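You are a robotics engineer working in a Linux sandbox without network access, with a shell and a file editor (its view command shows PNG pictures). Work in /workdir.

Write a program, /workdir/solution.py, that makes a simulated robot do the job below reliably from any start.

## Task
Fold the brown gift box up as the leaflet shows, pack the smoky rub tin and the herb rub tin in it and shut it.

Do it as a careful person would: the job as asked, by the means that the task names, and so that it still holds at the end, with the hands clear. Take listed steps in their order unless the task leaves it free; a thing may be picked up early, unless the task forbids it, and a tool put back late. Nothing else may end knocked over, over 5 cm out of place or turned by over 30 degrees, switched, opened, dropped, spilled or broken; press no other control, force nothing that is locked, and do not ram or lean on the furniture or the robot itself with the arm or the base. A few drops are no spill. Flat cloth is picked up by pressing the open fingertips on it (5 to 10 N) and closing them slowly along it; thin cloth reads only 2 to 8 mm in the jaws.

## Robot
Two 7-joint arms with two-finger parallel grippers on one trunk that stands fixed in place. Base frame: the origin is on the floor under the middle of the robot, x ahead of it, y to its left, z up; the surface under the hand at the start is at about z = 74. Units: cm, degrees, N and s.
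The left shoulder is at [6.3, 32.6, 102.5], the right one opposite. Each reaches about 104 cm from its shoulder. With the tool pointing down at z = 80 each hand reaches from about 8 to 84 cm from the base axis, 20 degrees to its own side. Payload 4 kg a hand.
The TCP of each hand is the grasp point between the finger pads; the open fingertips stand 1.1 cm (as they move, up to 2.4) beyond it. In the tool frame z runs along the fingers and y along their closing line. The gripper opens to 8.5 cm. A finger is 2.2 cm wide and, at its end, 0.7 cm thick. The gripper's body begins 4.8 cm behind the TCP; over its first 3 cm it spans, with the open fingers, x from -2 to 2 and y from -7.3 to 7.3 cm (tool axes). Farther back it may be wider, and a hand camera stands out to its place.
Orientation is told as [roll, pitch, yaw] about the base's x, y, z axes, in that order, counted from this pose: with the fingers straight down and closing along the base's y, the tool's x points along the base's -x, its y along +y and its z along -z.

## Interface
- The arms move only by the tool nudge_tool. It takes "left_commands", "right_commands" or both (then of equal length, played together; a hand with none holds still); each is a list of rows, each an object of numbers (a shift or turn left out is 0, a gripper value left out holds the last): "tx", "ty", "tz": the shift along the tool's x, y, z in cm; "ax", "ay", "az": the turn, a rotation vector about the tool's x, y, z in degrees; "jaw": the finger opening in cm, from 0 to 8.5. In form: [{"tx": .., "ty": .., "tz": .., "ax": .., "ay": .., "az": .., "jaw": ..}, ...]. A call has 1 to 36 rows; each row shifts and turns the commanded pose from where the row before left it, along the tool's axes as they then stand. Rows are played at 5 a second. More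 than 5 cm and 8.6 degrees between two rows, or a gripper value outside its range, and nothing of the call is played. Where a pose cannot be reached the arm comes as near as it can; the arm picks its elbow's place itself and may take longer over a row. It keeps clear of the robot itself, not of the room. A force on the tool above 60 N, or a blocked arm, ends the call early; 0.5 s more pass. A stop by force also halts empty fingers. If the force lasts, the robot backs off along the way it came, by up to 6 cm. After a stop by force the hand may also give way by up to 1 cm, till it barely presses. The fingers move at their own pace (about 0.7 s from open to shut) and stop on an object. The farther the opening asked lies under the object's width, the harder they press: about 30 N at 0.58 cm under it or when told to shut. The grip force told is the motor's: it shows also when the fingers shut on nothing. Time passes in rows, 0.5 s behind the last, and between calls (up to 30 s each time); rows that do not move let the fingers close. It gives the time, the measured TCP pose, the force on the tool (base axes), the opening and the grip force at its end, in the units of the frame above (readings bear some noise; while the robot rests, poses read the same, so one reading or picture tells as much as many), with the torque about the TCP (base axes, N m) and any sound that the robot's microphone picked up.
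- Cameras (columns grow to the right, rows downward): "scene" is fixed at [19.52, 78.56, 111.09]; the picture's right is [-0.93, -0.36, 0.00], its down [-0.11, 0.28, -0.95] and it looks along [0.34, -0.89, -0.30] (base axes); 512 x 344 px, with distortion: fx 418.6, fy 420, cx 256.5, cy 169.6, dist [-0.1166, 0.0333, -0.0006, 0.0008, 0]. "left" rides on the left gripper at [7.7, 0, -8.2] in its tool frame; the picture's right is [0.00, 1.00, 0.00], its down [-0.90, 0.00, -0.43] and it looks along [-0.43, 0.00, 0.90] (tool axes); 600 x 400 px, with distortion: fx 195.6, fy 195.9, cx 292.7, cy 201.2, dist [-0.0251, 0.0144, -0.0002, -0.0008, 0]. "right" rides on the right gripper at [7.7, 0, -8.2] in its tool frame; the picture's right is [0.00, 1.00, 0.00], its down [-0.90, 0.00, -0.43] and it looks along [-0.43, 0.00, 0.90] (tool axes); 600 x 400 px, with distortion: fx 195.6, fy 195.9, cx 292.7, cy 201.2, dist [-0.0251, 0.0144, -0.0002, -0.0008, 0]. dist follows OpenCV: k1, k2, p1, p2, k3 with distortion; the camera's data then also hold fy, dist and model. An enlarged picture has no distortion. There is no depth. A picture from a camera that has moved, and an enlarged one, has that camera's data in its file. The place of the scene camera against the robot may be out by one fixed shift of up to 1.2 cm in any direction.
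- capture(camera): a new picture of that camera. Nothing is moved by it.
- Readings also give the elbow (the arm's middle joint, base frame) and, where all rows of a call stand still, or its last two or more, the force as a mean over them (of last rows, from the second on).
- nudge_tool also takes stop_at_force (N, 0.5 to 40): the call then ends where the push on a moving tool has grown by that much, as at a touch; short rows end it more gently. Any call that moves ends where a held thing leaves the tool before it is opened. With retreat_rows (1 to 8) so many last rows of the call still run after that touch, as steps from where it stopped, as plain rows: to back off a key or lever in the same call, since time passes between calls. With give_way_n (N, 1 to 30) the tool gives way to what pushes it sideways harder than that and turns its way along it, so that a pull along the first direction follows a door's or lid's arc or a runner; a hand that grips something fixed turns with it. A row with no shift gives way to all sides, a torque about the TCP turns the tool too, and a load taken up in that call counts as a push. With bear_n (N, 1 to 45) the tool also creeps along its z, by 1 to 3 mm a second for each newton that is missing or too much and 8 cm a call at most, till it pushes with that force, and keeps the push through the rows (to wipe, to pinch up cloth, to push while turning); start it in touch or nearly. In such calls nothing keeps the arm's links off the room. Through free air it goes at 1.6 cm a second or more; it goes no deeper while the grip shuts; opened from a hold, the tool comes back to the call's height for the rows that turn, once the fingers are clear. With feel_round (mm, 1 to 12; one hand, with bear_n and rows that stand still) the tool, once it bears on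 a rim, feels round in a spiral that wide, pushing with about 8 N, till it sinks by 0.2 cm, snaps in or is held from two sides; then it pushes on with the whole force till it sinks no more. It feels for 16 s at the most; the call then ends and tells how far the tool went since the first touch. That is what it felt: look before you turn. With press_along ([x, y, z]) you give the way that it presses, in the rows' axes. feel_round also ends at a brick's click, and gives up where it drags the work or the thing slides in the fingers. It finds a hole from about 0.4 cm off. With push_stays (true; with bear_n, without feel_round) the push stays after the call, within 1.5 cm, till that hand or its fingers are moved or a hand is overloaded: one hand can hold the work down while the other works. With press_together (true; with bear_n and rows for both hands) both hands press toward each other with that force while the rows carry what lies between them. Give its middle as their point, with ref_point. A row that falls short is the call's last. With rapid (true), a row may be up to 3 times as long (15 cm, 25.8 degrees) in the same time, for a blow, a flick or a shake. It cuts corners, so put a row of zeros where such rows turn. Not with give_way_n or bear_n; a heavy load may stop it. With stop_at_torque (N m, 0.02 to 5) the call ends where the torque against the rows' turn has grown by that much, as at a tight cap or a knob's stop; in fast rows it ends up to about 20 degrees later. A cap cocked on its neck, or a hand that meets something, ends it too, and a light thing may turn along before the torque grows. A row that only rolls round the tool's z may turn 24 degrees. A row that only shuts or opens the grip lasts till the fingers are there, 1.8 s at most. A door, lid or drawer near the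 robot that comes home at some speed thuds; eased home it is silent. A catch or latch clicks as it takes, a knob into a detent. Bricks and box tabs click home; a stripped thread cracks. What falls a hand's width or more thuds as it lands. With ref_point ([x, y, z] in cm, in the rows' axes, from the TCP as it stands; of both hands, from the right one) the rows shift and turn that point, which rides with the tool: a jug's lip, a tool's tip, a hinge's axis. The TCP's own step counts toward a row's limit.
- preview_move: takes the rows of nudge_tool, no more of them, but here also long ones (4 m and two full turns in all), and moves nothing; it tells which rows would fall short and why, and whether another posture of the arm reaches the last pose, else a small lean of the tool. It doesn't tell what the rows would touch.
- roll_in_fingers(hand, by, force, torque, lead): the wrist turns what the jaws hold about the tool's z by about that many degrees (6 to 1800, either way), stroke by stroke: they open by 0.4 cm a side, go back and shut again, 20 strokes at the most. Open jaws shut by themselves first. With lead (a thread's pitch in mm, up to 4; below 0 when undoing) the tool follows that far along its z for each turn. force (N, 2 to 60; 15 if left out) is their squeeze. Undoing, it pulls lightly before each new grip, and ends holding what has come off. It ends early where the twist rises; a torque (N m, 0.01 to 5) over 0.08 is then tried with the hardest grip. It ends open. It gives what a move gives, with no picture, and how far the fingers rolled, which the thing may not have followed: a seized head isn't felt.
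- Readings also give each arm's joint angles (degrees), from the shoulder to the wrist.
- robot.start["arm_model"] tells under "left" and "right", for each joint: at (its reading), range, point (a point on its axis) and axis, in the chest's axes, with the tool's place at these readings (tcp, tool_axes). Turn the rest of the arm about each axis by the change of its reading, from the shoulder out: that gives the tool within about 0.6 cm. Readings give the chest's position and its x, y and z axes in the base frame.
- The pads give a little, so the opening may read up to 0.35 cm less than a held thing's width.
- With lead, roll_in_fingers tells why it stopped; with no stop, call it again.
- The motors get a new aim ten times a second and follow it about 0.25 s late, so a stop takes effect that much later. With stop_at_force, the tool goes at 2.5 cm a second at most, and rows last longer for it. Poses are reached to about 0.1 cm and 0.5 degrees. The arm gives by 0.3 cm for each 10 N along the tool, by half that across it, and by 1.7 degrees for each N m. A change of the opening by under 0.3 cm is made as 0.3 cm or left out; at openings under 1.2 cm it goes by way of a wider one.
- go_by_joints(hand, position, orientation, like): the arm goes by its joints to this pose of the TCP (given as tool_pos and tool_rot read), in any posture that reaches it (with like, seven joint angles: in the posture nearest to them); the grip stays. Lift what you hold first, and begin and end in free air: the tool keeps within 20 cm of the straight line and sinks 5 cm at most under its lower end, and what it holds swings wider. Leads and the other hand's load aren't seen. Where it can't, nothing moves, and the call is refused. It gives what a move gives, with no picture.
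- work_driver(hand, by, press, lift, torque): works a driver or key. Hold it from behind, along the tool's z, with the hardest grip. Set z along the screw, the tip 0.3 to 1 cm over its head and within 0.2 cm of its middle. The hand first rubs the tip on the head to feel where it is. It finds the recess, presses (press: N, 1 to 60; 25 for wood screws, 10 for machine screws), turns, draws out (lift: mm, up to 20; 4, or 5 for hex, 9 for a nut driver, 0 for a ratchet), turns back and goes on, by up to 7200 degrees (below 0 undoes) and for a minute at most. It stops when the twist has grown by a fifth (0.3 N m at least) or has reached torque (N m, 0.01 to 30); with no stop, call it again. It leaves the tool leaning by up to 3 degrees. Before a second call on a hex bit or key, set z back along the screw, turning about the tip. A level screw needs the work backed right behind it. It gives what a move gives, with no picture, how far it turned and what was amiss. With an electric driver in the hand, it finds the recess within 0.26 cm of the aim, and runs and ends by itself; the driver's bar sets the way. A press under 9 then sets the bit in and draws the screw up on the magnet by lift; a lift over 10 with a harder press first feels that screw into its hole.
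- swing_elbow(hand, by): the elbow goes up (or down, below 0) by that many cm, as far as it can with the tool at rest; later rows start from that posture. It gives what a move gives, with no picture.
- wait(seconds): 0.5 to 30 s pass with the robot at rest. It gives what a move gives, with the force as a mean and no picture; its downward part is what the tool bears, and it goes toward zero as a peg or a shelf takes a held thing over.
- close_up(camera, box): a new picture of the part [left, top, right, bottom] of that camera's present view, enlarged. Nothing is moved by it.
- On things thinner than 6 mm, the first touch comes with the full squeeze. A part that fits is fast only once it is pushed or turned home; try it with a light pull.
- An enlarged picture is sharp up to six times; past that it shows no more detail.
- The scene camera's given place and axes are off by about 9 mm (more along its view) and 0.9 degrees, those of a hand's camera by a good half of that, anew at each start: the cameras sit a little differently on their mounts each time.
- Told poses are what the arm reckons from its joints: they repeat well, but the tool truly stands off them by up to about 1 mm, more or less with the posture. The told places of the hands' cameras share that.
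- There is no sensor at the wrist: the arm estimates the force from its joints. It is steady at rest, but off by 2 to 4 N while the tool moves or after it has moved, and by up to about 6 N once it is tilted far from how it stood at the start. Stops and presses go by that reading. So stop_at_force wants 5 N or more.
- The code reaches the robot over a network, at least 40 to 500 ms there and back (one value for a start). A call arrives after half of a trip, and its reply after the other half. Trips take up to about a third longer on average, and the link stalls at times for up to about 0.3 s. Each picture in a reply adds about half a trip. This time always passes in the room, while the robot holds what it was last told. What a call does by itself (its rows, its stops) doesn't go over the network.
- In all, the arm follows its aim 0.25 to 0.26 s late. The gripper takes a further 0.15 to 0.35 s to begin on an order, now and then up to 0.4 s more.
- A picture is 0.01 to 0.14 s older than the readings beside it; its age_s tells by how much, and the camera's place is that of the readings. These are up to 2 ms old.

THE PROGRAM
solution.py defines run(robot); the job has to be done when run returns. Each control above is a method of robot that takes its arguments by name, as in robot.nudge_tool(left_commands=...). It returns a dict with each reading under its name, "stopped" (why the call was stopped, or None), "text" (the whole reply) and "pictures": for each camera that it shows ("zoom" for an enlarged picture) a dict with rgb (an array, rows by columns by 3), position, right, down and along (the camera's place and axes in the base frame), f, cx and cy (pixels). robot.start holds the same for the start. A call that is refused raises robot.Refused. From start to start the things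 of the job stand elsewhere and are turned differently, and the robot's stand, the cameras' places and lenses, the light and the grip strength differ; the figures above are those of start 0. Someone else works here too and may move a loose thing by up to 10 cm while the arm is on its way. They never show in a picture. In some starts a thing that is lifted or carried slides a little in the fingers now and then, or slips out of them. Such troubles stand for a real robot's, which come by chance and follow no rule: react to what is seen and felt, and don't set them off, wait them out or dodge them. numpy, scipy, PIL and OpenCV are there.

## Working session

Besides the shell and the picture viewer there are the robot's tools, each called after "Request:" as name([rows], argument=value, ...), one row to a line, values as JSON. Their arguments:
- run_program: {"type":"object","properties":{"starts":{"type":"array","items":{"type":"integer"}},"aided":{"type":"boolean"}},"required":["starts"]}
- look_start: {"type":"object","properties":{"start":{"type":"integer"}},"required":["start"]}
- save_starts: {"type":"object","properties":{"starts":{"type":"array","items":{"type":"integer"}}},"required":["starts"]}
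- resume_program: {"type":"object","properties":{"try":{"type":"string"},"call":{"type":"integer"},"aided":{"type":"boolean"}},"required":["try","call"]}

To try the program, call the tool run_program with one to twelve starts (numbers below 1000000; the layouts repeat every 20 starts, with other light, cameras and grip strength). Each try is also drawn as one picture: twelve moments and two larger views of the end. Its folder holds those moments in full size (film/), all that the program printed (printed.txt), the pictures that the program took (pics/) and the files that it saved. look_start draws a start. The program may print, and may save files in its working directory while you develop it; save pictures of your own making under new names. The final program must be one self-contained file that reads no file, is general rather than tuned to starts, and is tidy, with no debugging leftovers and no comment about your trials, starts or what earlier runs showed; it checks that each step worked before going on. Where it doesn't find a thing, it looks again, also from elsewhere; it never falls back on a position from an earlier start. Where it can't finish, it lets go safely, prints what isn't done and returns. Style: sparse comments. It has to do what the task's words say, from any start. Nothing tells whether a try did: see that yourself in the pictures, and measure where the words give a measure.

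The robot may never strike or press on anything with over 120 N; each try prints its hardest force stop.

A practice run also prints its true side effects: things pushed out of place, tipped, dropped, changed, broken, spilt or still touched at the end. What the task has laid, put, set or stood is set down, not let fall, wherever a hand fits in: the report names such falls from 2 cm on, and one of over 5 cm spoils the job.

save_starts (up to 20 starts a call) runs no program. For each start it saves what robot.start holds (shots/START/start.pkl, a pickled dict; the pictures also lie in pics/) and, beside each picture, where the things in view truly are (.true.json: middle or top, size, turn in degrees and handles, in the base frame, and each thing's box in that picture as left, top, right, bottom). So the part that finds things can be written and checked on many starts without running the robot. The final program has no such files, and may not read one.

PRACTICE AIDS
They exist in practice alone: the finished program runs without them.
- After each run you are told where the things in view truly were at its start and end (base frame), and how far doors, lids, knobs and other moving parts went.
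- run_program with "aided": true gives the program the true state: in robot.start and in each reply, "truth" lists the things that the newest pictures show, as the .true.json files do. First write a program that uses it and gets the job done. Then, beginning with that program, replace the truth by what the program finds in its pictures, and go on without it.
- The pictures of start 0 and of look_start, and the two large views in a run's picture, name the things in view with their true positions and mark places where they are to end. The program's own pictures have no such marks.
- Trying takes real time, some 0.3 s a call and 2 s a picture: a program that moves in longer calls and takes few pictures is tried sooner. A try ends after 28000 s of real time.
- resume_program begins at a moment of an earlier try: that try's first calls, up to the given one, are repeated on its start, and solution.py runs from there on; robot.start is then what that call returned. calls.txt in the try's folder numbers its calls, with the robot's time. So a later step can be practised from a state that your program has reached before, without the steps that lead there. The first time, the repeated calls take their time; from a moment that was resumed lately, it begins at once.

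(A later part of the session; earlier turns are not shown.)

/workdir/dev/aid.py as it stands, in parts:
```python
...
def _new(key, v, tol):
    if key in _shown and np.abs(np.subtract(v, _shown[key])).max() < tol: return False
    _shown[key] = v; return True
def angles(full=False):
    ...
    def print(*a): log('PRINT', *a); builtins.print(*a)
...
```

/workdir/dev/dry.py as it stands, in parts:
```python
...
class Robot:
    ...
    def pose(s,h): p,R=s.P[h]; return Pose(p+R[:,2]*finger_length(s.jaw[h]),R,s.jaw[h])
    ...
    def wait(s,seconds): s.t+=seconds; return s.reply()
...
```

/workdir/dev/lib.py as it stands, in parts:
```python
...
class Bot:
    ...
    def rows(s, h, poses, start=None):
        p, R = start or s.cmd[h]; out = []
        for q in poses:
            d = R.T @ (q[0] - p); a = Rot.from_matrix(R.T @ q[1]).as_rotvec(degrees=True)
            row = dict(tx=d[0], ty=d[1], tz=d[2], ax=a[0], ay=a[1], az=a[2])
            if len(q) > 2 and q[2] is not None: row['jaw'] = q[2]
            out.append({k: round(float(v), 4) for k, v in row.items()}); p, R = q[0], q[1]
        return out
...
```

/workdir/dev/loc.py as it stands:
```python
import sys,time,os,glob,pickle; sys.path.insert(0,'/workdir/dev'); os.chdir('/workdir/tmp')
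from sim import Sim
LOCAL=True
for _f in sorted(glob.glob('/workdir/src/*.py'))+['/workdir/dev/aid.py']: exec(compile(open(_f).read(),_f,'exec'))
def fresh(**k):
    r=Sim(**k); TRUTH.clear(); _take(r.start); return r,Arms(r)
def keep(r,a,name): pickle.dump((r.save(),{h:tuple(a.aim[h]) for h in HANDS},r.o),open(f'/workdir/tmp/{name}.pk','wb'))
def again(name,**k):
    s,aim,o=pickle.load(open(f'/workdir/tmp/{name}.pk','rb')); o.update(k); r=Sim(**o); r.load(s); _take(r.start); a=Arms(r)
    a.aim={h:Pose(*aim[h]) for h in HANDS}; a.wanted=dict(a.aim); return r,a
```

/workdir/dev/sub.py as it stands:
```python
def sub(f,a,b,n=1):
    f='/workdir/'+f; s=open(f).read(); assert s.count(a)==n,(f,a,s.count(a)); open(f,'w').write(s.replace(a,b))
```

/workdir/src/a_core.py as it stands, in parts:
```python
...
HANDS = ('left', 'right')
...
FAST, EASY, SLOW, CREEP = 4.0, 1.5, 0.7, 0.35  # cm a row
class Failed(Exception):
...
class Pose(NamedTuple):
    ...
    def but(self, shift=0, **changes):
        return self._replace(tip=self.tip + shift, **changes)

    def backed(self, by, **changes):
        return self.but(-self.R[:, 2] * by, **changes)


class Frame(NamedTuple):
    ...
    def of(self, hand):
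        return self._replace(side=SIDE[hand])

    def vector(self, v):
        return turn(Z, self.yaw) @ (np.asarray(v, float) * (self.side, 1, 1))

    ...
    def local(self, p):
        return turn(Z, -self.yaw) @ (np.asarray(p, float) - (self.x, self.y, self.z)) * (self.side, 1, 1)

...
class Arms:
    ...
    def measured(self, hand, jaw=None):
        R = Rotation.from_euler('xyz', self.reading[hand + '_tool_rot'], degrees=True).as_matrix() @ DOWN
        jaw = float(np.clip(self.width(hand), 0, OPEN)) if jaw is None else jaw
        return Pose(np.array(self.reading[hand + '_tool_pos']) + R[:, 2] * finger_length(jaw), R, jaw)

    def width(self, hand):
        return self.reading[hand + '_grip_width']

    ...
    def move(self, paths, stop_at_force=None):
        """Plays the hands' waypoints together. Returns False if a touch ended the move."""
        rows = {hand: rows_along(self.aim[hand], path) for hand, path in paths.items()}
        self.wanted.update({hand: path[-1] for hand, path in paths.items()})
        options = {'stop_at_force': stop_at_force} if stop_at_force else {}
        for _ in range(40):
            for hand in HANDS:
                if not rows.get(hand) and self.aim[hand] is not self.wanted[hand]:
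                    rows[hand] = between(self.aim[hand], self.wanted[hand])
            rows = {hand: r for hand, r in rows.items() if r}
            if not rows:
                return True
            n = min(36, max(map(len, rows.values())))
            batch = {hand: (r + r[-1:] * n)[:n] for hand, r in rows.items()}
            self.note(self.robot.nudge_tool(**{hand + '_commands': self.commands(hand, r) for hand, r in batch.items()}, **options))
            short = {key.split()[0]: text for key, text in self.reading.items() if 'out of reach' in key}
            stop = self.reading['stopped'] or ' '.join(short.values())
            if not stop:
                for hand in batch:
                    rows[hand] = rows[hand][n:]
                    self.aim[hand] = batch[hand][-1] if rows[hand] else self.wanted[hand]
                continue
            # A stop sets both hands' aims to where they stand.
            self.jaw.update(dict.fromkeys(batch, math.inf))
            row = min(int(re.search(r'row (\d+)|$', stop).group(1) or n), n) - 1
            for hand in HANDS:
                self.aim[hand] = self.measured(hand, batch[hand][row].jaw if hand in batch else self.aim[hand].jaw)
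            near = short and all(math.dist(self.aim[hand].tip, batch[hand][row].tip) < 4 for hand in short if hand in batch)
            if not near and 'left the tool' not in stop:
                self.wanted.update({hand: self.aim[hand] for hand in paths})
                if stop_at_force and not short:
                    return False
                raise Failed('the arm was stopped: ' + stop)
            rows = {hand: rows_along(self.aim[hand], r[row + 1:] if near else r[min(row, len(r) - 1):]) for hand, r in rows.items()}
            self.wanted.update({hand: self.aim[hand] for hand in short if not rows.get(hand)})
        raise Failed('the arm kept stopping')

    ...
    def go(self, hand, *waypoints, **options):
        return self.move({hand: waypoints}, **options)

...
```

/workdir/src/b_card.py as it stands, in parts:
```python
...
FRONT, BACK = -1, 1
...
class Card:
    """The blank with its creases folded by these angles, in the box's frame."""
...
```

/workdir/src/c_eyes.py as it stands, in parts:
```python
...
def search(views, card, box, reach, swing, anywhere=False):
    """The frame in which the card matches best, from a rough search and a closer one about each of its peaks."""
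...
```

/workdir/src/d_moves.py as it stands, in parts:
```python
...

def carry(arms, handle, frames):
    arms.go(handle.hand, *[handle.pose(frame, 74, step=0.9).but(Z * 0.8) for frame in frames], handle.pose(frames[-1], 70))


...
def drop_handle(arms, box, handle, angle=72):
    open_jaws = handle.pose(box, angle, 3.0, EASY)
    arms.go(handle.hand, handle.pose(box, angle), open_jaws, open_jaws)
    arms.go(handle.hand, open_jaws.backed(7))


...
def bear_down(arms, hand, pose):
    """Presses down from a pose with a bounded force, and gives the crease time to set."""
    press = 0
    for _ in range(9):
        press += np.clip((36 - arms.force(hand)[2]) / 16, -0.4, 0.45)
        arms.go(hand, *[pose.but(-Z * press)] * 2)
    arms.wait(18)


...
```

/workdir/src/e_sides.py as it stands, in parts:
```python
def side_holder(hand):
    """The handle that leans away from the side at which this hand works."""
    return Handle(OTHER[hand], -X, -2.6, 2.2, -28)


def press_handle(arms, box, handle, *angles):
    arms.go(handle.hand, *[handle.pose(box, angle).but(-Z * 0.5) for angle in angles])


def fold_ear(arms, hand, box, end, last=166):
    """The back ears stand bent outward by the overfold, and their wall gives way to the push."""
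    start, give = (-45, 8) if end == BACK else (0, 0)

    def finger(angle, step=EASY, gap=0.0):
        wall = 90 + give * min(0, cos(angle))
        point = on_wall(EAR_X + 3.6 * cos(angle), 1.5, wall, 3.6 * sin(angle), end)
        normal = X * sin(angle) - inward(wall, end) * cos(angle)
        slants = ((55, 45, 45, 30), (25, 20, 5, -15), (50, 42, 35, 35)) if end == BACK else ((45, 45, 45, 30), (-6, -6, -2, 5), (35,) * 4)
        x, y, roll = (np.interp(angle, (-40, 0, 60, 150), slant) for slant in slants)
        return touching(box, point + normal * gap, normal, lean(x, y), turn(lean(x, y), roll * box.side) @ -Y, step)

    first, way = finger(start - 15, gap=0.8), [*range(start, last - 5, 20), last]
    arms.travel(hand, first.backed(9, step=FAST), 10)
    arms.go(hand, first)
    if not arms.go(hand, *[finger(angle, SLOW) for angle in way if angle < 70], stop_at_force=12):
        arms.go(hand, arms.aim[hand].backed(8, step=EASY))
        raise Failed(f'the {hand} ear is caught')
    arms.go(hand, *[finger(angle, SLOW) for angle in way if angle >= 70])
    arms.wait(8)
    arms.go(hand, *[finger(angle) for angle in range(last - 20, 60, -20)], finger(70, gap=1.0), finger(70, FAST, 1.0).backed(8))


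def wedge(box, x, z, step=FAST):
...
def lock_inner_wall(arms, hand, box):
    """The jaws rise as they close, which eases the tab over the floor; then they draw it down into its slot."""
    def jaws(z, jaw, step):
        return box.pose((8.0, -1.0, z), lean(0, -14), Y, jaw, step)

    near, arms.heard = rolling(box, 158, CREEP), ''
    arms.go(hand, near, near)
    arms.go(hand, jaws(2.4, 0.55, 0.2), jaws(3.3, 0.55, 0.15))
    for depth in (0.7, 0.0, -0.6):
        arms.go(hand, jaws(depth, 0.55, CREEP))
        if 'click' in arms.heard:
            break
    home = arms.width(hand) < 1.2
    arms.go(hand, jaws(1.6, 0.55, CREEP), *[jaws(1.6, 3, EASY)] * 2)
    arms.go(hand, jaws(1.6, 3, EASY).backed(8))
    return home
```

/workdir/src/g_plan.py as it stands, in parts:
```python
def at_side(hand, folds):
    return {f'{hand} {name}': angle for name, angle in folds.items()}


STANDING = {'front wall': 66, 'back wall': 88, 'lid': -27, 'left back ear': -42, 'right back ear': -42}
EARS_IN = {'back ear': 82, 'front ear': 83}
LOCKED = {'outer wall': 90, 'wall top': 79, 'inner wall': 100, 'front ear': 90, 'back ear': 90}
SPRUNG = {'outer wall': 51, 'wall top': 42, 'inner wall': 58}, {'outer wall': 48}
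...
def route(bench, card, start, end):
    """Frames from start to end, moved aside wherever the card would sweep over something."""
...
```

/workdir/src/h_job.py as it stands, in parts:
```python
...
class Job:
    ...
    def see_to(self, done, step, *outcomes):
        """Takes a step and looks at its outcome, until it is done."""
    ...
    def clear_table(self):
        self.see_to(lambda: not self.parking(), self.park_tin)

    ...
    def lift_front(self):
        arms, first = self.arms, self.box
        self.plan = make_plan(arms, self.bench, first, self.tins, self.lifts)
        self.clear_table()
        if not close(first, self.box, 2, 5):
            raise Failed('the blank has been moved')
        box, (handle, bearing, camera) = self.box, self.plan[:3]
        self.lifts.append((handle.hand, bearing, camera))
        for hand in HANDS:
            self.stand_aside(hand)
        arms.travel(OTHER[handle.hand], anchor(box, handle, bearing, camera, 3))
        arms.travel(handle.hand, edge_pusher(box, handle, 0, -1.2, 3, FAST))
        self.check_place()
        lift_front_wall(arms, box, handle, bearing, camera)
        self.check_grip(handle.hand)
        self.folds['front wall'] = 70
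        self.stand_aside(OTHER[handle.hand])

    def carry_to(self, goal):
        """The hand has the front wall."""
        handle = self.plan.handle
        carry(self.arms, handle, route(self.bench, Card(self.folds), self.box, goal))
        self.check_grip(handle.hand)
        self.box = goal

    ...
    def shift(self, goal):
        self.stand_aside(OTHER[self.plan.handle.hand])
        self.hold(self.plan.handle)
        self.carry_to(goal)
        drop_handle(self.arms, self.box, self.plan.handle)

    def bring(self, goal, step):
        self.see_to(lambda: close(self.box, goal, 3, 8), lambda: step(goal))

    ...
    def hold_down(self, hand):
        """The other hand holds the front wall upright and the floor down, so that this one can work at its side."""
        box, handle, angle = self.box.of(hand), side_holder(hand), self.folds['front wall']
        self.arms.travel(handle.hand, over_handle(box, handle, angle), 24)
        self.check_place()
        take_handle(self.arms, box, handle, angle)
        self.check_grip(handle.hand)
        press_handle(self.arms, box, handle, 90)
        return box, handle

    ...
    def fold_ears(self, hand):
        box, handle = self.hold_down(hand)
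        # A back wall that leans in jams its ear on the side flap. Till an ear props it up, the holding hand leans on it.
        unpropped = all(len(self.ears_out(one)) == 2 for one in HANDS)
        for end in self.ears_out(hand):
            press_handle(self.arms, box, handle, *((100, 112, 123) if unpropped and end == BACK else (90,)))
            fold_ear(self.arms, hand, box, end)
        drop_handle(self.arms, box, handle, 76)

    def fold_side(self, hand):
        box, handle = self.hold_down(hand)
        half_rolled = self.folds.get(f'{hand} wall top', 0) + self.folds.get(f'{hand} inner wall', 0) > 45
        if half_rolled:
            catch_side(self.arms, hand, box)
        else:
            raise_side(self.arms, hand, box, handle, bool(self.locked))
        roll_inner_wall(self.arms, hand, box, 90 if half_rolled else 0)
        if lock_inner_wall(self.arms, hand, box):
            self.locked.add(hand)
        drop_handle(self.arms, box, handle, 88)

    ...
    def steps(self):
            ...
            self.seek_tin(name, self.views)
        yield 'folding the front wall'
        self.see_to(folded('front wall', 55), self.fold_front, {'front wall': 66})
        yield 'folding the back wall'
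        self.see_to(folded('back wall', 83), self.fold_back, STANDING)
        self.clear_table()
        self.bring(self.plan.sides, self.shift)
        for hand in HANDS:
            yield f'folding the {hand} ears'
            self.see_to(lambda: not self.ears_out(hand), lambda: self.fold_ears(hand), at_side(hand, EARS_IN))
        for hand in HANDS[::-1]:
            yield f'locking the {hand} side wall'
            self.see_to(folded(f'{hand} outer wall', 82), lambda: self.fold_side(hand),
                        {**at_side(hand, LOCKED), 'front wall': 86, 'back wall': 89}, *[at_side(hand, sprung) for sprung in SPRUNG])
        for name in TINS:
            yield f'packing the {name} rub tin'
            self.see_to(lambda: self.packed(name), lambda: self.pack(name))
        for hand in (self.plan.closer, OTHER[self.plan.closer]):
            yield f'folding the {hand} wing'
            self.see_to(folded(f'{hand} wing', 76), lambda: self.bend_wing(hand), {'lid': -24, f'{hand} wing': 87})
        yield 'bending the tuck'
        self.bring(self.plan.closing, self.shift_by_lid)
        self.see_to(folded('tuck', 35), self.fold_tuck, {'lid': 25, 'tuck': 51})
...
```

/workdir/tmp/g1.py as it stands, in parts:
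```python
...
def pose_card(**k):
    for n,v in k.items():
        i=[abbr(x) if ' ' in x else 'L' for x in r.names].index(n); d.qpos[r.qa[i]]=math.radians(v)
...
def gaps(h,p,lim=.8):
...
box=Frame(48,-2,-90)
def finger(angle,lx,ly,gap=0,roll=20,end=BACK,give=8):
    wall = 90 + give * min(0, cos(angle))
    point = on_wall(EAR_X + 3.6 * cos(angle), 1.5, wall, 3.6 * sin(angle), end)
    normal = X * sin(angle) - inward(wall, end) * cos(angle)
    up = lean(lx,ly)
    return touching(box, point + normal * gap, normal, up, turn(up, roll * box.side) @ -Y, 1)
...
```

```bash
cd /workdir; cat > tmp/g4.py <<'EOF'
__name__='x'; exec(open('/workdir/tmp/g1.py').read())
import itertools
res=[]
for lx,ly,roll,dy,da in itertools.product((48,52,56),(10,15,20),(20,30,40),(0,1.2,2.4),(0,-15)):
    p=finger(-45+da,lx,ly,.8 if da else 0,roll).but(box.vector(Y*dy))
    worst={}
    for BW,L,E in itertools.product((81,90),(-25,-35),(-36,-44,-52)):
        pose_card(BW=BW,L=L,RBE=E,FW=123)
        for back in (0,2,4,6):
            for k,v in gaps('right',p.backed(back),1.5).items():
                if v==0: continue
                kk=k.split(':')[1]
                if v<worst.get(kk,(9,))[0]: worst[kk]=(v,k.split(':')[0],BW,L,E,back)
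    res.append((min([v[0] for v in worst.values()],default=1.5),lx,ly,roll,dy,da,np.round(box.local(p.tip),1),worst))
res.sort(key=lambda x:-x[0])
for r_ in res[:14]: print(*r_)
EOF
time python3 tmp/g4.py
```

```text
shut1 1s box(48.0,-2.0,0.0) -90 t0 L:F0,0,0 w8.45 R:F0,0,0 w0.10  | 
0.62 52 20 20 2.4 0 [ 9.7 11.   1.7] {'RLW': (0.77, 'coupler', 81, -35, -36, 0), 'table': (0.9, 'pad', 81, -25, -36, 0), 'RBE': (0.62, 'pad', 81, -25, -52, 0)}
0.61 56 15 40 2.4 -15 [ 8.2 11.6  1.7] {'RLW': (0.67, 'coupler', 81, -25, -36, 0), 'table': (0.61, 'pad', 81, -25, -36, 0), 'RBE': (1.21, 'pad2', 81, -25, -52, 0)}
0.56 56 20 20 2.4 0 [ 9.7 10.9  1.7] {'table': (0.84, 'pad', 81, -25, -36, 0), 'RBE': (0.56, 'pad', 81, -25, -52, 0), 'RLW': (1.37, 'coupler', 81, -35, -36, 0)}
0.54 52 20 30 2.4 0 [ 9.7 10.9  1.7] {'RLW': (0.77, 'coupler', 81, -35, -36, 0), 'table': (0.78, 'pad', 81, -25, -36, 0), 'RBE': (0.54, 'pad', 81, -25, -52, 0)}
0.53 52 15 20 2.4 0 [ 9.7 11.   1.7] {'RLW': (0.65, 'coupler', 81, -35, -36, 0), 'table': (0.87, 'pad', 81, -25, -36, 0), 'RBE': (0.53, 'pad', 81, -25, -52, 0)}
0.5 56 20 30 2.4 0 [ 9.7 10.9  1.7] {'table': (0.72, 'pad', 81, -25, -36, 0), 'RBE': (0.5, 'follower', 81, -25, -52, 0), 'RLW': (1.31, 'coupler', 81, -35, -36, 0)}
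0.48 56 15 20 2.4 0 [ 9.7 10.9  1.7] {'table': (0.82, 'pad', 81, -25, -36, 0), 'RBE': (0.48, 'pad', 81, -25, -52, 0), 'RLW': (1.27, 'coupler', 81, -35, -36, 0)}
0.45 52 15 30 2.4 0 [ 9.7 10.9  1.7] {'RLW': (1.15, 'coupler', 81, -25, -36, 0), 'table': (0.76, 'pad', 81, -25, -36, 0), 'RBE': (0.45, 'pad', 81, -25, -52, 0)}
0.44 52 10 20 2.4 0 [ 9.7 11.   1.7] {'RLW': (1.06, 'coupler', 81, -25, -36, 0), 'table': (0.84, 'pad', 81, -25, -36, 0), 'RBE': (0.44, 'pad', 81, -25, -52, 0)}
0.44 52 20 40 2.4 0 [ 9.6 11.   1.7] {'RLW': (0.83, 'coupler', 81, -35, -36, 0), 'RBE': (0.44, 'follower', 81, -25, -52, 0), 'table': (0.68, 'pad', 81, -25, -36, 0)}
0.4 56 10 20 2.4 0 [ 9.7 10.9  1.7] {'table': (0.8, 'pad', 81, -25, -36, 0), 'RBE': (0.4, 'pad', 81, -25, -52, 0), 'RLW': (1.18, 'coupler', 81, -35, -36, 0)}
0.39 56 15 30 2.4 0 [ 9.7 10.9  1.7] {'table': (0.7, 'pad', 81, -25, -36, 0), 'RBE': (0.39, 'follower', 81, -25, -52, 0), 'RLW': (1.21, 'coupler', 81, -35, -36, 0)}
0.38 56 20 40 2.4 0 [ 9.6 11.   1.7] {'RBE': (0.38, 'follower', 81, -25, -52, 0), 'table': (0.62, 'pad', 81, -25, -36, 0), 'RLW': (1.31, 'coupler', 81, -35, -36, 0)}
0.37 52 10 30 2.4 0 [ 9.8 10.9  1.7] {'RLW': (0.57, 'coupler', 81, -35, -36, 0), 'RBE': (0.37, 'follower', 81, -25, -52, 0), 'table': (0.74, 'pad', 81, -25, -36, 0)}
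real	0m7.843s
user	0m7.993s
sys	0m0.045s
```

```bash
cd /workdir; cat > tmp/e1.py <<'EOF'
exec(open('/workdir/dev/sub.py').read())
sub('src/e_sides.py','''def fold_ear(arms, hand, box, end, last=166):
    """The back ears stand bent outward by the overfold, and their wall gives way to the push."""
    start, give = (-45, 8) if end == BACK else (0, 0)
''','''def fold_ear(arms, hand, box, end):
    """The back ears stand bent outward by the overfold, and their wall gives way to the push. Returns False if the ear is caught."""
    start, last, give = (-45, 159, 8) if end == BACK else (0, 153, 0)
''')
sub('src/e_sides.py','((55, 45, 45, 30), (25, 20, 5, -15), (50, 42, 35, 35))','((54, 45, 45, 30), (19, 19, 5, -15), (25, 35, 35, 35))')
sub('src/e_sides.py','first, way = finger(start - 15, gap=0.8), [*range(start, last - 5, 20), last]','first, way = finger(start).but(box.vector(Y * end * 2.4)), [*range(start, last - 5, 20), last]')
sub('src/e_sides.py','''        raise Failed(f'the {hand} ear is caught')
''','''        return False
''')
sub('src/e_sides.py','''finger(70, gap=1.0), finger(70, FAST, 1.0).backed(8))
''','''finger(70, gap=1.0), finger(70, FAST, 1.0).backed(8))
    return True
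''')
sub('src/h_job.py','''            fold_ear(self.arms, hand, box, end)
        drop_handle''','''            if not fold_ear(self.arms, hand, box, end):
                break
        press_handle(self.arms, box, handle, 90)
        drop_handle''')
EOF
python3 tmp/e1.py; cat runs/039_start141/log.txt | cut -c1-170 | sed -n 45,140p
```

```text
beardown7 199s BW=164 R:e2.2 [[2.69, -1.35, 9.75, 34]] 
beardown8 200s L=-66 R:F-7,0,41 e2.3 [[2.68, -1.4, 9.67, 41]] 
beardown9 201s  R:F-6,0,33 e2.0 [[2.65, -1.35, 9.76, 33]] 
wait 220s  R:e2.0 
foldbackwall1 225s RBE=-45 L=-22 TF=0 BW=91 FW=75 LBE=-45 box(44.4,3.5,0.0) -169 t1 R:F1,2,-1 [[2.77, 7.77, 13.33, -1]] 
foldbackwall2 227s L=-28 BW=93 R:w3.01 [[3.01, 7.85, 13.24, -1]] 
foldbackwall3 229s  [[3.04, 10.96, 21.75, 0]] 
drophand1 230s L=-30 FW=65 L:w3.01 
drophand2 232s  
== look q0.59 2cpu 242s err 0.08 0.05 -0.1 
   tin smoky 2 None [59.2 32.8 75.2]
   tin herb 2 None [ 58.9 -31.1  75.2]
   check 0.52 0.4 0
takehand1 259s  L:w4.00 
takehand2 261s FW=76 L:w0.29 
carr1 266s BW=90 FW=70 box(47.9,-1.9,0.0) -90 t0 
drophand1 268s FW=65 L:w3.01 
drophand2 270s  
== look q0.50 0cpu 276s err 0.04 0.04 -0.1 
   check 0.49 0.2 0
takehand1 292s  R:w4.00 
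takehand2 294s FW=76 R:w0.29 
preshand1 296s L=-32 FW=90 box(48.2,-1.9,-0.1) -90 t0 R:F0,-1,11 
preshand2 299s BW=82 FW=123 
foldear1 303s LBE=-62 box(47.8,-2.0,0.0) -89 t0 L:F9,18,24 w0.00 e2.2 
  STOP stopped in row 3 (left hand): the force on the tool changed by as much as was asked; the c
foldear2 305s  L:F0,1,2 R:F0,-1,1 
foldear3 307s LBE=-46 box(48.2,-1.7,-0.1) -90 t0 R:F-2,-1,8 
PRINT Trying again: the left ear is caught
letgo1 308s FW=98 box(49.7,-1.6,-0.1) -88 t0 R:F-1,0,-2 w2.30 
letgo2 310s RBE=-40 BW=86 FW=74 LBE=-41 box(52.0,-4.2,3.0) -78 t24 
   swing right True [  14   43    8   67  -37  100 -101] [-25  27 -31  92 -18  64  95] look
== look q0.50 5cpu 329s err 0.03 0.03 0.4 RBE=-47/-40 LBE=0/-41 BAD
   check 0.48 0.2 0
takehand1 349s FW=69 box(50.7,-4.4,-0.1) -79 t0 R:w3.97 
takehand2 351s FW=75 R:w0.29 
preshand1 352s FW=90 box(51.1,-4.4,0.0) -80 t0 
preshand2 355s BW=83 FW=123 R:F0,1,8 
foldear1 359s BW=81 LBE=-52 box(50.8,-4.8,-0.1) -79 t0 L:F2,22,27 e2.2 R:F-4,-6,8 e0.6 
  STOP stopped in row 3 (left hand): the force on the tool changed by as much as was asked; the c
foldear2 360s  L:F-2,2,1 R:F-1,1,1 
foldear3 362s LBE=-46 box(51.1,-4.4,-0.1) -80 t0 R:F0,-2,8 
PRINT Trying again: the left ear is caught
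letgo1 364s FW=97 box(52.5,-4.0,-0.1) -77 t0 R:F1,1,-1 w2.30 
letgo2 366s BW=85 FW=74 LBE=-41 box(55.2,-6.2,3.0) -67 t24 
   swing right True [ 12  54   8  45 -34 114 -98] [-25  31 -30  86 -17  67  95] look
== look q0.56 4cpu 384s err -0.01 -0.06 0.2 LBE=-1/-41 BAD
   check 0.50 0.3 0
takehand1 403s BW=87 FW=69 box(54.0,-6.6,-0.1) -68 t0 R:w4.00 
takehand2 405s FW=75 R:w0.29 
preshand1 407s FW=90 R:F-2,0,8 
preshand2 409s BW=84 FW=123 box(54.4,-6.4,-0.1) -68 t0 
foldear1 414s BW=82 LBE=-35 
foldear2 418s LBE=57 
foldear3 422s LBE=155 
wait 430s  
foldear4 433s LBE=92 
preshand1 436s FW=89 
   swing left True [-33  49 -53 120 -23   8 144] [-27  50 -62 145 161  30 -51] fold_ear
foldear1 454s  L:q4=137 
foldear2 458s LFE=56 
foldear3 461s LFE=170 
wait 470s  
foldear4 472s LFE=100 
drophand1 474s FW=69 box(54.0,-6.5,-0.1) -68 t0 R:F0,-1,1 w3.01 
drophand2 476s  
   swing left True [ -46   56 -101  121   65   39   43] [-12  34 -29  80 -15  64  84] look
== look q0.55 2cpu 491s err -0.04 -0.01 0.2 LBE=-0/92 BAD
   check 0.53 0.2 0
takehand1 509s  L:w4.03 
takehand2 511s FW=76 L:w0.29 
preshand1 512s FW=90 L:F-1,0,9 e0.6 
preshand2 514s  L:e0.6 
  KEY right hand out of reach, approached as far as the arm can row 22 (row 22: joint 4, 6 at its end (1 is at the shoulder); short by 0.8 cm and 6.0 degrees)
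  KEY right hand out of reach, approached as far as the arm can row 1 (row 1: joint 4, 6 at its end (1 is at the shoulder); short by 0.8 cm and 7.0 degrees)
  KEY right hand out of reach, approached as far as the arm can row 1 (row 1: joint 4, 6 at its end (1 is at the shoulder); short by 0.9 cm and 7.0 degrees)
  KEY right hand out of reach, approached as far as the arm can row 1 (row 1: joint 4, 6 at its end (1 is at the shoulder); short by 0.9 cm and 6.0 degrees)
  KEY right hand out of reach, approached as far as the arm can row 1 (row 1: joint 4, 6 at its end (1 is at the shoulder); short by 0.8 cm and 6.0 degrees)
  KEY right hand out of reach, approached as far as the arm can row 1 (row 1: joint 4, 6 at its end (1 is at the shoulder); short by 0.9 cm and 6.0 degrees)
  KEY right hand out of reach, approached as far as the arm can row 1 (row 1: joint 4, 6 at its end (1 is at the shoulder); short by 0.8 cm and 5.0 degrees)
  STOP stopped in row 2 (left hand): the force on the tool passed its limit at 60 N (the readings
  KEY right hand out of reach, approached as far as the arm can row 1 (row 1: joint 4, 6 at its end (1 is at the shoulder); short by 0.9 cm and 5.0 degrees)
  KEY right hand out of reach, approached as far as the arm can row 1 (row 1: joint 4, 6 at its end (1 is at the shoulder); short by 0.8 cm and 5.0 degrees)
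  KEY right hand out of reach, approached as far as the arm can row 1 (row 1: joint 4, 6 at its end (1 is at the shoulder); short by 0.8 cm and 5.0 degrees)
  KEY right hand out of reach, approached as far as the arm can row 1 (row 1: joint 4, 6 at its end (1 is at the shoulder); short by 0.8 cm and 5.0 degrees)
  KEY right hand out of reach, approached as far as the arm can row 1 (row 1: joint 4, 6 at its end (1 is at the shoulder); short by 0.8 cm and 4.0 degrees)
  KEY right hand out of reach, approached as far as the arm can row 1 (row 1: joint 4, 6 at its end (1 is at the shoulder); short by 0.8 cm and 4.0 degrees)
  KEY right hand out of reach, approached as far as the arm can row 1 (row 1: joint 4, 6 at its end (1 is at the shoulder); short by 0.8 cm and 4.0 degrees)
  KEY right hand out of reach, approached as far as the arm can row 1 (row 1: joint 4, 6 at its end (1 is at the shoulder); short by 1.6 cm and 8.0 degrees)
  KEY right hand out of reach, approached as far as the arm can row 1 (row 1: joint 4, 6 at its end (1 is at the shoulder); short by 1.2 cm and 7.0 degrees)
  STOP stopped in row 1 (left hand): the force on the tool passed its limit at 61 N (the readings
  KEY right hand out of reach, approached as far as the arm can row 1 (row 1: joint 4, 6 at its end (1 is at the shoulder); short by 1.2 cm and 6.0 degrees)
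  KEY right hand out of reach, approached as far as the arm can row 1 (row 1: joint 4, 6 at its end (1 is at the shoulder); short by 1.2 cm and 6.0 degrees)
  KEY right hand out of reach, approached as far as the arm can row 1 (row 1: joint 4, 6 at its end (1 is at the shoulder); short by 1.1 cm and 6.0 degrees)
  KEY right hand out of reach, approached as far as the arm can row 1 (row 1: joint 4, 6 at its end (1 is at the shoulder); short by 1.1 cm and 6.0 degrees)
  KEY right hand out of reach, approached as far as the arm can row 1 (row 1: joint 4, 6 at its end (1 is at the shoulder); short by 1.2 cm and 6.0 degrees)
```

```bash
cd /workdir; for d in runs/038_start* runs/039_start*; do echo $d $(grep -c "out of reach" $d/log.txt) $(grep -c STOP $d/log.txt); done; grep -h -A1 "out of reach" runs/039_start1{40,42,43,45,47,54,55}/log.txt | cut -c1-200 | head -30; grep -h STOP runs/038*/log.txt runs/039*/log.txt | cut -c1-110 | sed 's/row [0-9]*//' | sort | uniq -c
```

```text
runs/038_start120 0 0
runs/038_start121 0 1
runs/038_start122 0 4
runs/038_start123 0 2
runs/038_start125 0 0
runs/038_start127 18 2
runs/038_start132 0 0
runs/038_start134 2 1
runs/038_start135 0 0
runs/038_start137 1 1
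runs/038_start139 8 2
runs/038_start149 0 1
runs/039_start140 0 1
runs/039_start141 120 6
runs/039_start142 0 1
runs/039_start143 49 2
runs/039_start145 0 1
runs/039_start147 2 1
runs/039_start154 2 1
runs/039_start155 0 3
  KEY right hand out of reach, approached as far as the arm can row 9 (row 9: joint 4 at its end (1 is at the shoulder); short by 0.8 cm and 0.0 degrees)
  KEY right hand out of reach, approached as far as the arm can row 2 (row 2: joint 4 at its end (1 is at the shoulder); short by 0.6 cm and 0.0 degrees)
  KEY right hand out of reach, approached as far as the arm can row 2 (row 2: joint 4 at its end (1 is at the shoulder); short by 0.7 cm and 1.0 degrees)
  KEY right hand out of reach, approached as far as the arm can row 1 (row 1: joint 4 at its end (1 is at the shoulder); short by 0.4 cm and 0.0 degrees)
  KEY right hand out of reach, approached as far as the arm can row 1 (row 1: joint 4 at its end (1 is at the shoulder); short by 0.4 cm and 0.0 degrees)
  KEY right hand out of reach, approached as far as the arm can row 1 (row 1: joint 4 at its end (1 is at the shoulder); short by 0.4 cm and 1.0 degrees)
  KEY right hand out of reach, approached as far as the arm can row 1 (row 1: joint 4 at its end (1 is at the shoulder); short by 0.4 cm and 1.0 degrees)
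  KEY right hand out of reach, approached as far as the arm can row 1 (row 1: joint 4 at its end (1 is at the shoulder); short by 0.3 cm and 1.0 degrees)
  KEY right hand out of reach, approached as far as the arm can row 1 (row 1: joint 4 at its end (1 is at the shoulder); short by 0.3 cm and 1.0 degrees)
  KEY right hand out of reach, approached as far as the arm can row 1 (row 1: joint 4 at its end (1 is at the shoulder); short by 0.3 cm and 1.0 degrees)
  KEY right hand out of reach, approached as far as the arm can row 1 (row 1: joint 4 at its end (1 is at the shoulder); short by 0.6 cm and 1.0 degrees)
  KEY right hand out of reach, approached as far as the arm can row 1 (row 1: joint 4 at its end (1 is at the shoulder); short by 0.5 cm and 1.0 degrees)
  KEY right hand out of reach, approached as far as the arm can row 1 (row 1: joint 4 at its end (1 is at the shoulder); short by 0.5 cm and 1.0 degrees)
  KEY right hand out of reach, approached as far as the arm can row 1 (row 1: joint 4 at its end (1 is at the shoulder); short by 0.4 cm and 1.0 degrees)
  KEY right hand out of reach, approached as far as the arm can row 1 (row 1: joint 4 at its end (1 is at the shoulder); short by 0.4 cm and 1.0 degrees)
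  KEY right hand out of reach, approached as far as the arm can row 1 (row 1: joint 4 at its end (1 is at the shoulder); short by 0.4 cm and 1.0 degrees)
  KEY right hand out of reach, approached as far as the arm can row 1 (row 1: joint 4 at its end (1 is at the shoulder); short by 0.3 cm and 1.0 degrees)
  KEY right hand out of reach, approached as far as the arm can row 1 (row 1: joint 4 at its end (1 is at the shoulder); short by 0.4 cm and 1.0 degrees)
  KEY right hand out of reach, approached as far as the arm can row 1 (row 1: joint 4 at its end (1 is at the shoulder); short by 0.4 cm and 1.0 degrees)
  KEY right hand out of reach, approached as far as the arm can row 1 (row 1: joint 4 at its end (1 is at the shoulder); short by 0.4 cm and 1.0 degrees)
  KEY right hand out of reach, approached as far as the arm can row 1 (row 1: joint 4 at its end (1 is at the shoulder); short by 0.7 cm and 1.0 degrees)
   check 0.47 0.0 0
--
  KEY right hand out of reach, approached as far as the arm can row 4 (row 4: joint 4 at its end (1 is at the shoulder); short by 1.5 cm and 0.0 degrees)
  KEY right hand out of reach, approached as far as the arm can row 2 (row 2: joint 4 at its end (1 is at the shoulder); short by 1.5 cm and 1.0 degrees)
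drophand2 415s  R:q4=145 
--
  KEY right hand out of reach, approached as far as the arm can row 1 (row 1: joint 4 at its end (1 is at the shoulder); short by 1.5 cm and 0.0 degrees)
  KEY right hand out of reach, approached as far as the arm can row 1 (row 1: joint 4 at its end (1 is at the shoulder); short by 0.8 cm and 0.0 degrees)
  KEY right hand out of reach, approached as far as the arm can row 1 (row 1: joint 4 at its end (1 is at the shoulder); short by 0.7 cm and 0.0 degrees)
      1   STOP stopped (right hand): the arm was blocked (hand on the other arm); the commanded pose is n
      4   STOP stopped in  (left hand): the arm was blocked (hand on the other arm); the commanded p
      9   STOP stopped in  (left hand): the force on the tool changed by as much as was asked; the c
      1   STOP stopped in  (left hand): the force on the tool passed its limit at 60 N (the readings
      2   STOP stopped in  (left hand): the force on the tool passed its limit at 61 N (the readings
      1   STOP stopped in  (left hand): the force on the tool passed its limit at 62 N (the readings
      1   STOP stopped in  (left hand): the held thing left the tool; the commanded pose is now the
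      1   STOP stopped in  (right hand): the arm was blocked (hand on the other arm); the commanded 
      7   STOP stopped in  (right hand): the held thing left the tool; the commanded pose is now th
      3   STOP stopped in  (right hand): the held thing left the tool; the commanded pose is now the
```

```bash
cd /workdir; for s in 143 147 154 155; do echo "--- $s"; grep -n -B2 -A2 "out of reach\|STOP" runs/039_start$s/log.txt | grep -v "row 1 (row 1" | cut -c1-190 | head -40; done
```

```text
--- 143
78-preshand2 296s L=-32 BW=83 FW=123 box(48.3,-2.1,-0.1) -90 t0 R:F-3,-1,12 
79-foldear1 301s LBE=-60 box(48.0,-2.2,-0.1) -90 t0 L:F9,16,21 w0.00 e2.1 
80:  STOP stopped in row 3 (left hand): the force on the tool changed by as much as was asked; the c
81-foldear2 302s LBE=-57 L:F2,2,3 R:F-1,-1,2 
82-foldear3 304s LBE=-46 box(48.4,-1.8,-0.1) -90 t0 
--
86-   swing right True [  12   43    4   67  -36   98 -102] [-25  27 -31  92 -18  64  95] look
87-== look q0.55 4cpu 324s err -0.12 0.07 -0.1 RBE=-45/-36 
88:  KEY right hand out of reach, approached as far as the arm can row 9 (row 9: joint 4 at its end (1 is at the shoulder); short by 0.8 cm and 0.0 degrees)
89:  KEY right hand out of reach, approached as far as the arm can row 2 (row 2: joint 4 at its end (1 is at the shoulder); short by 0.6 cm and 0.0 degrees)
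90:  KEY right hand out of reach, approached as far as the arm can row 2 (row 2: joint 4 at its end (1 is at the shoulder); short by 0.7 cm and 1.0 degrees)
109-   check 0.47 0.0 0
110-takehand1 359s LBE=-36 BW=88 FW=63 RBE=-36 box(41.6,-4.8,-0.1) -95 t0 R:w4.01 q4=145 
--
124-foldear4 410s LFE=100 
125-drophand1 412s FW=69 R:F0,2,2 w3.00 q4=144 
126:  KEY right hand out of reach, approached as far as the arm can row 4 (row 4: joint 4 at its end (1 is at the shoulder); short by 1.5 cm and 0.0 degrees)
127:  KEY right hand out of reach, approached as far as the arm can row 2 (row 2: joint 4 at its end (1 is at the shoulder); short by 1.5 cm and 1.0 degrees)
128-drophand2 415s  R:q4=145 
129-   swing right True [ -42   49 -117  128 -118  -57  -11] [-33  20 -32 103 -22  63 103] look
--
140-foldear4 474s RBE=94 L:F3,-3,10 
141-preshand1 475s  
168-foldear1 503s box(41.8,-4.9,0.0) -96 t0 L:F5,1,24 R:q4=145 
169-foldear2 506s RFE=59 
--
186-rollinnewall1 576s ROW=91 RWT=78 RIW=11 R:w4.77 q4=140 
187-rollinnewall2 579s RWT=89 RIW=61 R:w3.08 
188:  STOP stopped in row 2 (right hand): the held thing left the tool; the commanded pose is now the
189-lockinnewall1 581s BW=84 RFE=93 RBE=91 RIW=67 R:w2.64 
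190-lockinnewall2 584s RFE=90 LOW=3 RWT=67 RIW=112 box(41.4,-5.1,0.6) -96 t4 L:e0.8 R:F2,-1,-10 w1.04 
--- 147
72-preshand2 295s BW=82 FW=123 
73-foldear1 300s LBE=-61 box(47.7,-2.0,0.0) -89 t0 L:F9,17,21 w0.00 e2.1 
74:  STOP stopped in row 3 (left hand): the force on the tool changed by as much as was asked; the c
75-foldear2 301s LBE=-46 L:F0,0,1 R:F0,0,2 
76-foldear3 303s  R:F-3,0,10 
--
106-preshand1 447s FW=90 L:F-2,2,7 
107-preshand2 448s  
108:  KEY right hand out of reach, approached as far as the arm can row 27 (row 27: joint 6 at its end (1 is at the shoulder); short by 0.3 cm and 4.0 degrees)
110-foldear1 459s  L:F2,0,20 R:w0.00 
111-foldear2 464s RBE=56 BW=90 
--- 154
18-settin3 106s  
19-== look q0.67 0cpu 113s err 0.10 0.03 -0.1 
20:  KEY right hand out of reach, approached as far as the arm can row 12 (row 12: the arm would meet the other arm; short by 2.3 cm and 2.0 degrees)
21:  KEY right hand out of reach, approached as far as the arm can row 2 (row 2: the arm would meet the other arm; short by 1.6 cm and 1.0 degrees)
22-   check 0.52 0.0 0
23-liftfronwall1 134s  L:F-8,0,39 w0.00 e1.6 R:w4.09 
--
74-preshand2 338s BW=82 FW=124 
75-foldear1 343s LBE=-60 box(47.8,-2.3,0.0) -88 t0 L:F9,14,22 w0.00 e2.1 R:F-6,-5,13 
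76:  STOP stopped in row 3 (left hand): the force on the tool changed by as much as was asked; the c
77-foldear2 344s LBE=-46 L:F1,-7,-2 R:F-2,0,2 
78-foldear3 346s box(48.0,-2.0,-0.1) -89 t0 R:F-4,-2,7 
--- 155
57-preshand2 269s FW=123 BW=82 
58-foldear1 275s BW=78 LBE=-59 box(47.8,-1.9,0.0) -89 t1 L:F8,20,23 w0.00 e2.3 
59:  STOP stopped in row 4 (left hand): the force on the tool changed by as much as was asked; the c
60-foldear2 276s BW=82 L:F0,2,1 R:F0,0,4 
61-foldear3 279s LBE=-46 box(48.1,-1.7,-0.1) -90 t0 R:F0,-1,10 
--
118-raisside1 578s RWT=3 ROW=88 L:F0,-1,9 
119-rollinnewall1 582s RIW=11 RWT=76 ROW=91 R:w4.75 
120:  STOP stopped in row 12 (right hand): the held thing left the tool; the commanded pose is now th
121-rollinnewall2 587s RIW=57 RBE=89 RWT=91 ROW=89 RFE=93 BW=84 L:F2,2,2 R:w3.31 
122-lockinnewall1 589s RIW=64 RFE=89 L:F1,-1,7 R:w2.77 
--
143-raisside1 672s LOW=88 LWT=3 R:e0.6 
144-rollinnewall1 676s LOW=90 LWT=80 LIW=10 L:w4.79 
145:  STOP stopped in row 12 (left hand): the held thing left the tool; the commanded pose is now the
146-rollinnewall2 682s LFE=95 LWT=99 LIW=49 L:w3.20 
147-lockinnewall1 684s LIW=57 L:w2.74 
```

```bash
cd /workdir; cat > tmp/e2.py <<'EOF'
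exec(open('/workdir/dev/sub.py').read())
sub('src/e_sides.py','(-45, 159, 8) if end == BACK else (0, 153, 0)','(-45, 163, 8) if end == BACK else (0, 158, 0)')
sub('src/a_core.py','''            # A stop sets both hands' aims to where they stand.
            self.jaw.update(dict.fromkeys(batch, math.inf))
            row = min(int(re.search(r'row (\\d+)|$', stop).group(1) or n), n) - 1
            for hand in HANDS:
                self.aim[hand] = self.measured(hand, batch[hand][row].jaw if hand in batch else self.aim[hand].jaw)
''','''            # A stop sets both hands' aims to where they stand; falling short sets only that hand's.
            self.jaw.update(dict.fromkeys(batch, math.inf))
            row = min(int(re.search(r'row (\\d+)|$', stop).group(1) or n), n) - 1
            self.aim.update({hand: batch[hand][row] for hand in batch})
            for hand in HANDS if self.reading['stopped'] else short:
                self.aim[hand] = self.measured(hand, self.aim[hand].jaw)
''')
sub('src/a_core.py','''        for _ in range(40):
            for hand in HANDS:
                if not rows.get(hand)''','''        for _ in range(16):
            for hand in HANDS:
                if not rows.get(hand)''')
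sub('src/a_core.py','''        raise Failed('the arm kept stopping')''','''        self.wanted.update({hand: self.aim[hand] for hand in paths})
        raise Failed('the arm kept stopping')''')
sub('src/d_moves.py','''def carry(arms, handle, frames):
    arms.go(handle.hand, *[handle.pose(frame, 74, step=0.9).but(Z * 0.8) for frame in frames], handle.pose(frames[-1], 70))
''','''def carry(arms, handle, frames, angle):
    arms.go(handle.hand, *[handle.pose(frame, angle + 2, step=0.9).but(Z * 0.8) for frame in frames], handle.pose(frames[-1], angle - 2))
''')
sub('src/d_moves.py','arms.wait(18)','arms.wait(14)')
sub('src/h_job.py','''        carry(self.arms, handle, route(self.bench, Card(self.folds), self.box, goal))
''','''        carry(self.arms, handle, route(self.bench, Card(self.folds), self.box, goal), self.handle_angle())
''')
sub('src/h_job.py','''    def carry_to(self, goal):''','''    def handle_angle(self):
        return 88 if self.locked else 72

    def carry_to(self, goal):''')
sub('src/h_job.py','''        self.carry_to(goal)
        drop_handle(self.arms, self.box, self.plan.handle)
''','''        self.carry_to(goal)
        drop_handle(self.arms, self.box, self.plan.handle, self.handle_angle())
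''')
sub('src/h_job.py','''        box, handle, angle = self.box.of(hand), side_holder(hand), self.folds['front wall']
''','''        self.clear_table()
        self.bring(self.plan.sides, self.shift)
        box, handle, angle = self.box.of(hand), side_holder(hand), self.folds['front wall']
''')
sub('src/h_job.py','''        self.clear_table()
        self.bring(self.plan.sides, self.shift)
        for hand in HANDS:
            yield f'folding the {hand} ears\'''','''        for hand in HANDS:
            yield f'folding the {hand} ears\'''')
sub('src/h_job.py','''    def fold_side(self, hand):
        box, handle = self.hold_down(hand)
''','''    def side_up(self, hand):
        return self.folds.get(f'{hand} outer wall', 0) >= 82

    def fold_side(self, hand):
        """A side that stays up without a click of its tab is pressed home once more."""
        self.locked.discard(hand)
        box, handle = self.hold_down(hand)
''')
sub('src/h_job.py','''        if lock_inner_wall(self.arms, hand, box):
''','''        if lock_inner_wall(self.arms, hand, box) or self.side_up(hand):
''')
sub('src/h_job.py','''            self.see_to(folded(f'{hand} outer wall', 82), lambda: self.fold_side(hand),
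                        {**at_side(hand, LOCKED), 'front wall': 86, 'back wall': 89}, *[at_side(hand, sprung) for sprung in SPRUNG])
''','''            self.see_to(lambda: hand in self.locked and self.side_up(hand), lambda: self.fold_side(hand),
                        {**at_side(hand, LOCKED), 'front wall': 86, 'back wall': 89}, *[at_side(hand, sprung) for sprung in SPRUNG])
            self.folds.update(at_side(hand, LOCKED))
''')
sub('src/e_sides.py','''    home = arms.width(hand) < 1.2
''','')
sub('src/e_sides.py','''    return home
''','''    return 'click' in arms.heard
''')
sub('src/g_plan.py','''STANDING = {'front wall': 66, 'back wall': 88, 'lid': -27, 'left back ear': -42, 'right back ear': -42}
EARS_IN = {'back ear': 82, 'front ear': 83}
LOCKED = {'outer wall': 90, 'wall top': 79, 'inner wall': 100,''','''STANDING = {'front wall': 66, 'back wall': 91, 'lid': -29, 'left back ear': -45, 'right back ear': -45}
EARS_IN = {'back ear': 94, 'front ear': 94}
LOCKED = {'outer wall': 90, 'wall top': 82, 'inner wall': 98,''')
EOF
python3 tmp/e2.py; cat dev/smoke.py | head -30; cat dev/dry.py | head -70
```

```text
"""solution.py against the local model, with one start's pictures: only to catch errors in the code."""
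import sys,os,pickle,runpy,numpy as np; sys.path.insert(0,'/workdir/dev'); os.makedirs('/workdir/tmp/smoke',exist_ok=True); os.chdir('/workdir/tmp/smoke')
for f in os.listdir('.'): os.remove(f)
from sim import Sim
st=pickle.load(open('/workdir/shots/17/start.pkl','rb'))
class R(Sim):
    def capture(s,camera): return {'pictures':st['pictures'],'text':'','truth':s.reply()['truth']}
r=R(box=(43.9,5,272),tins=((46.6,32),(39.4,-22.8))); r.start['pictures']=st['pictures']
G={}; exec(compile(open('/workdir/solution.py').read(),'solution.py','exec'),G)
G['View'].sees=lambda s,p:np.ones(len(p),bool) if len(p)>1 else [False]
if 'tin_at' in G:
    f=G['_find']; G['_find']=lambda v,n,*a:(f(v,n,*a),G['tin_at'](n)+(0,0,1.2))[1]
    l=G['_locate']; G['_locate']=lambda v,b,be,ex:(G['true_frame'](),G['true_folds'](),1) if not np.allclose(b[:2],(44,5),atol=1) else l(v,b,be,ex)
G['run'](r)
"""Kinematic dry run of the whole job with ideal outcomes: room between the arms, to the joints' limits and to the card."""
import sys,glob,pickle,json,os,collections; os.chdir('/workdir/tmp')
for _f in sorted(glob.glob('/workdir/src/*.py')): exec(compile(open(_f).read(),_f,'exec'))
def truth(n):
    seen={}
    for f in glob.glob(f'/workdir/shots/{n}/pics/*.true.json'):
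        T=json.load(open(f)); T=T['things'] if isinstance(T,dict) and 'things' in T else T
        for t in T: seen[t['name']]=t
    return seen
class Robot:
    class Refused(Exception): pass
    def __init__(s,st):
        s.start=st; s.L={h:Linkage(st['arm_model'][h],st['chest position']) for h in HANDS}; s.q={h:np.array(st[h+'_joint angles']) for h in HANDS}
        s.P={h:(np.array(st[h+'_tool_pos']),Rotation.from_euler('xyz',st[h+'_tool_rot'],degrees=True).as_matrix()@DOWN) for h in HANDS}; s.jaw=dict.fromkeys(HANDS,8.5); s.t=0; s.worst={}; s.job=None; s.swings=0
    def pose(s,h): p,R=s.P[h]; return Pose(p+R[:,2]*finger_length(s.jaw[h]),R,s.jaw[h])
    def reply(s):
        r={'t':s.t,'stopped':None,'heard':'click'}
        for h in HANDS:
            r[h+'_tool_pos']=s.P[h][0]; r[h+'_tool_rot']=Rotation.from_matrix(s.P[h][1]@DOWN).as_euler('xyz',degrees=True); r[h+'_grip_width']=s.jaw[h]; r[h+'_ft_force']=[0,0,30]; r[h+'_grasp_force']=0; r[h+'_joint angles']=s.q[h]
        return r
    def where(s):
        f=sys._getframe(2); names=[]
        while f:
            if f.f_code.co_name not in ('go','move','<lambda>','<genexpr>','see_to','nudge_tool','<listcomp>'): names.append(f.f_code.co_name)
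            f=f.f_back
        return '<'.join(names[:2]) if names[0] in ('travel','rise','swing') else names[0]
    def bad(s,k,v,lim):
        if v<lim and v<s.worst.get(k,99): s.worst[k]=round(float(v),1)
    def nudge_tool(s,left_commands=None,right_commands=None,**k):
        C={h:c for h,c in zip(HANDS,(left_commands,right_commands)) if c}; w=s.where(); n=len(next(iter(C.values())))
        for i in range(n):
            for h,c in C.items():
                r=c[i]; p,R=s.P[h]; s.P[h]=p+R@[r['tx'],r['ty'],r['tz']],R@Rotation.from_rotvec([r['ax'],r['ay'],r['az']],degrees=True).as_matrix(); s.jaw[h]=r.get('jaw',s.jaw[h])
                assert np.linalg.norm([r['tx'],r['ty'],r['tz']])<=5 and np.linalg.norm([r['ax'],r['ay'],r['az']])<=8.6
                s.q[h],room=s.L[h].solve(s.pose(h),s.q[h]); q=s.q[h]; lim=s.L[h].limits; j=np.minimum(q-lim[:,0],lim[:,1]-q).argmin()
                s.bad(f'{w} {h[0]}q{j+1 if room>-100 else "far"}',min(q[j]-lim[j,0],lim[j,1]-q[j]) if room>-100 else -99,-14 if j in (0,2,4) else -3)
            if i%2==0 or i==n-1:
                A={h:s.L[h].spheres(s.q[h]) for h in HANDS}; Hh={h:hand_spheres(s.pose(h)) for h in HANDS}
                s.bad(w+' ARM',min(clearance(joined(A['left'],Hh['left']),A['right']),clearance(A['left'],Hh['right'])),2); s.bad(w+' HAND',clearance(Hh['left'],Hh['right']),1.0 if 'travel' in w else 0.3)
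                if w.startswith(('travel','rise')) and s.job.box:
                    key=(s.job.box,str(s.job.folds))
                    if getattr(s,'key',0)!=key: s.key=key; s.pts=placed(np.array([s.job.box[:3]]),Card(s.job.folds).points)[0]
                    for h in C: s.bad(w+' CARD',clearance(Hh[h],(s.pts,np.zeros(len(s.pts)))),0.7)
        s.t+=n*.2+.7; return s.reply()
    def wait(s,seconds): s.t+=seconds; return s.reply()
    def go_by_joints(s,hand,position,orientation,like):
        s.P[hand]=np.array(position),Rotation.from_euler('xyz',orientation,degrees=True).as_matrix()@DOWN; s.q[hand]=s.L[hand].solve(s.pose(hand),np.array(like))[0]; s.t+=8; s.swings+=1; return s.reply()
class Blind:
    def sees(s,p): return [False]
def dry(n):
    global locate,find_tin,best_frame,match,holds_tin
    st=pickle.load(open(f'/workdir/shots/{n}/start.pkl','rb')); T=truth(n); b=T['brown gift box']; b=Frame(*b['centre'][:2],b['yaw']); r=Robot(st); job=r.job=Job(r)
    bench=Bench([View(st['pictures'][h],np.zeros(6),job.arms.spheres()) for h in HANDS],b)
    def survey():
        job.box,job.bench,job.views=b,bench,[Blind()]; t=np.clip(b.point((0,5,0)),(36,-25,0),(58,25,TABLE)); job.eyes.look_again(t,1); job.eyes.look(t)
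    job.survey=survey; job.eyes.view=lambda *a:Blind(); job.check_grip=lambda h:None
    locate=lambda v,box,be,ex:(box,{**be,**ex[0]},1); best_frame=lambda v,c,b,*a:b; match=lambda *a:1; holds_tin=lambda *a:True
    find_tin=lambda v,name,*a:job.tins[name]*(1,1,0)+(0,0,TABLE+2.4) if name in job.tins else np.array(T[name+' rub tin']['centre'])+(0,0,1.2)
    job.let_go=lambda:None
    try:
        for part in job.steps(): pass
    except Failed as e: print('FAILED',part,e)
    p=job.plan; print(n,f'{r.t:.0f}s sw{r.swings}',p and (p.handle.hand[0],*[np.round(f[:2]).astype(int).tolist() for f in p[3:6]],p.closer[0]),', '.join(f'{k} {v}' for k,v in r.worst.items()),flush=True)
if __name__=='__main__':
    for n in sys.argv[1:]: dry(int(n))
```

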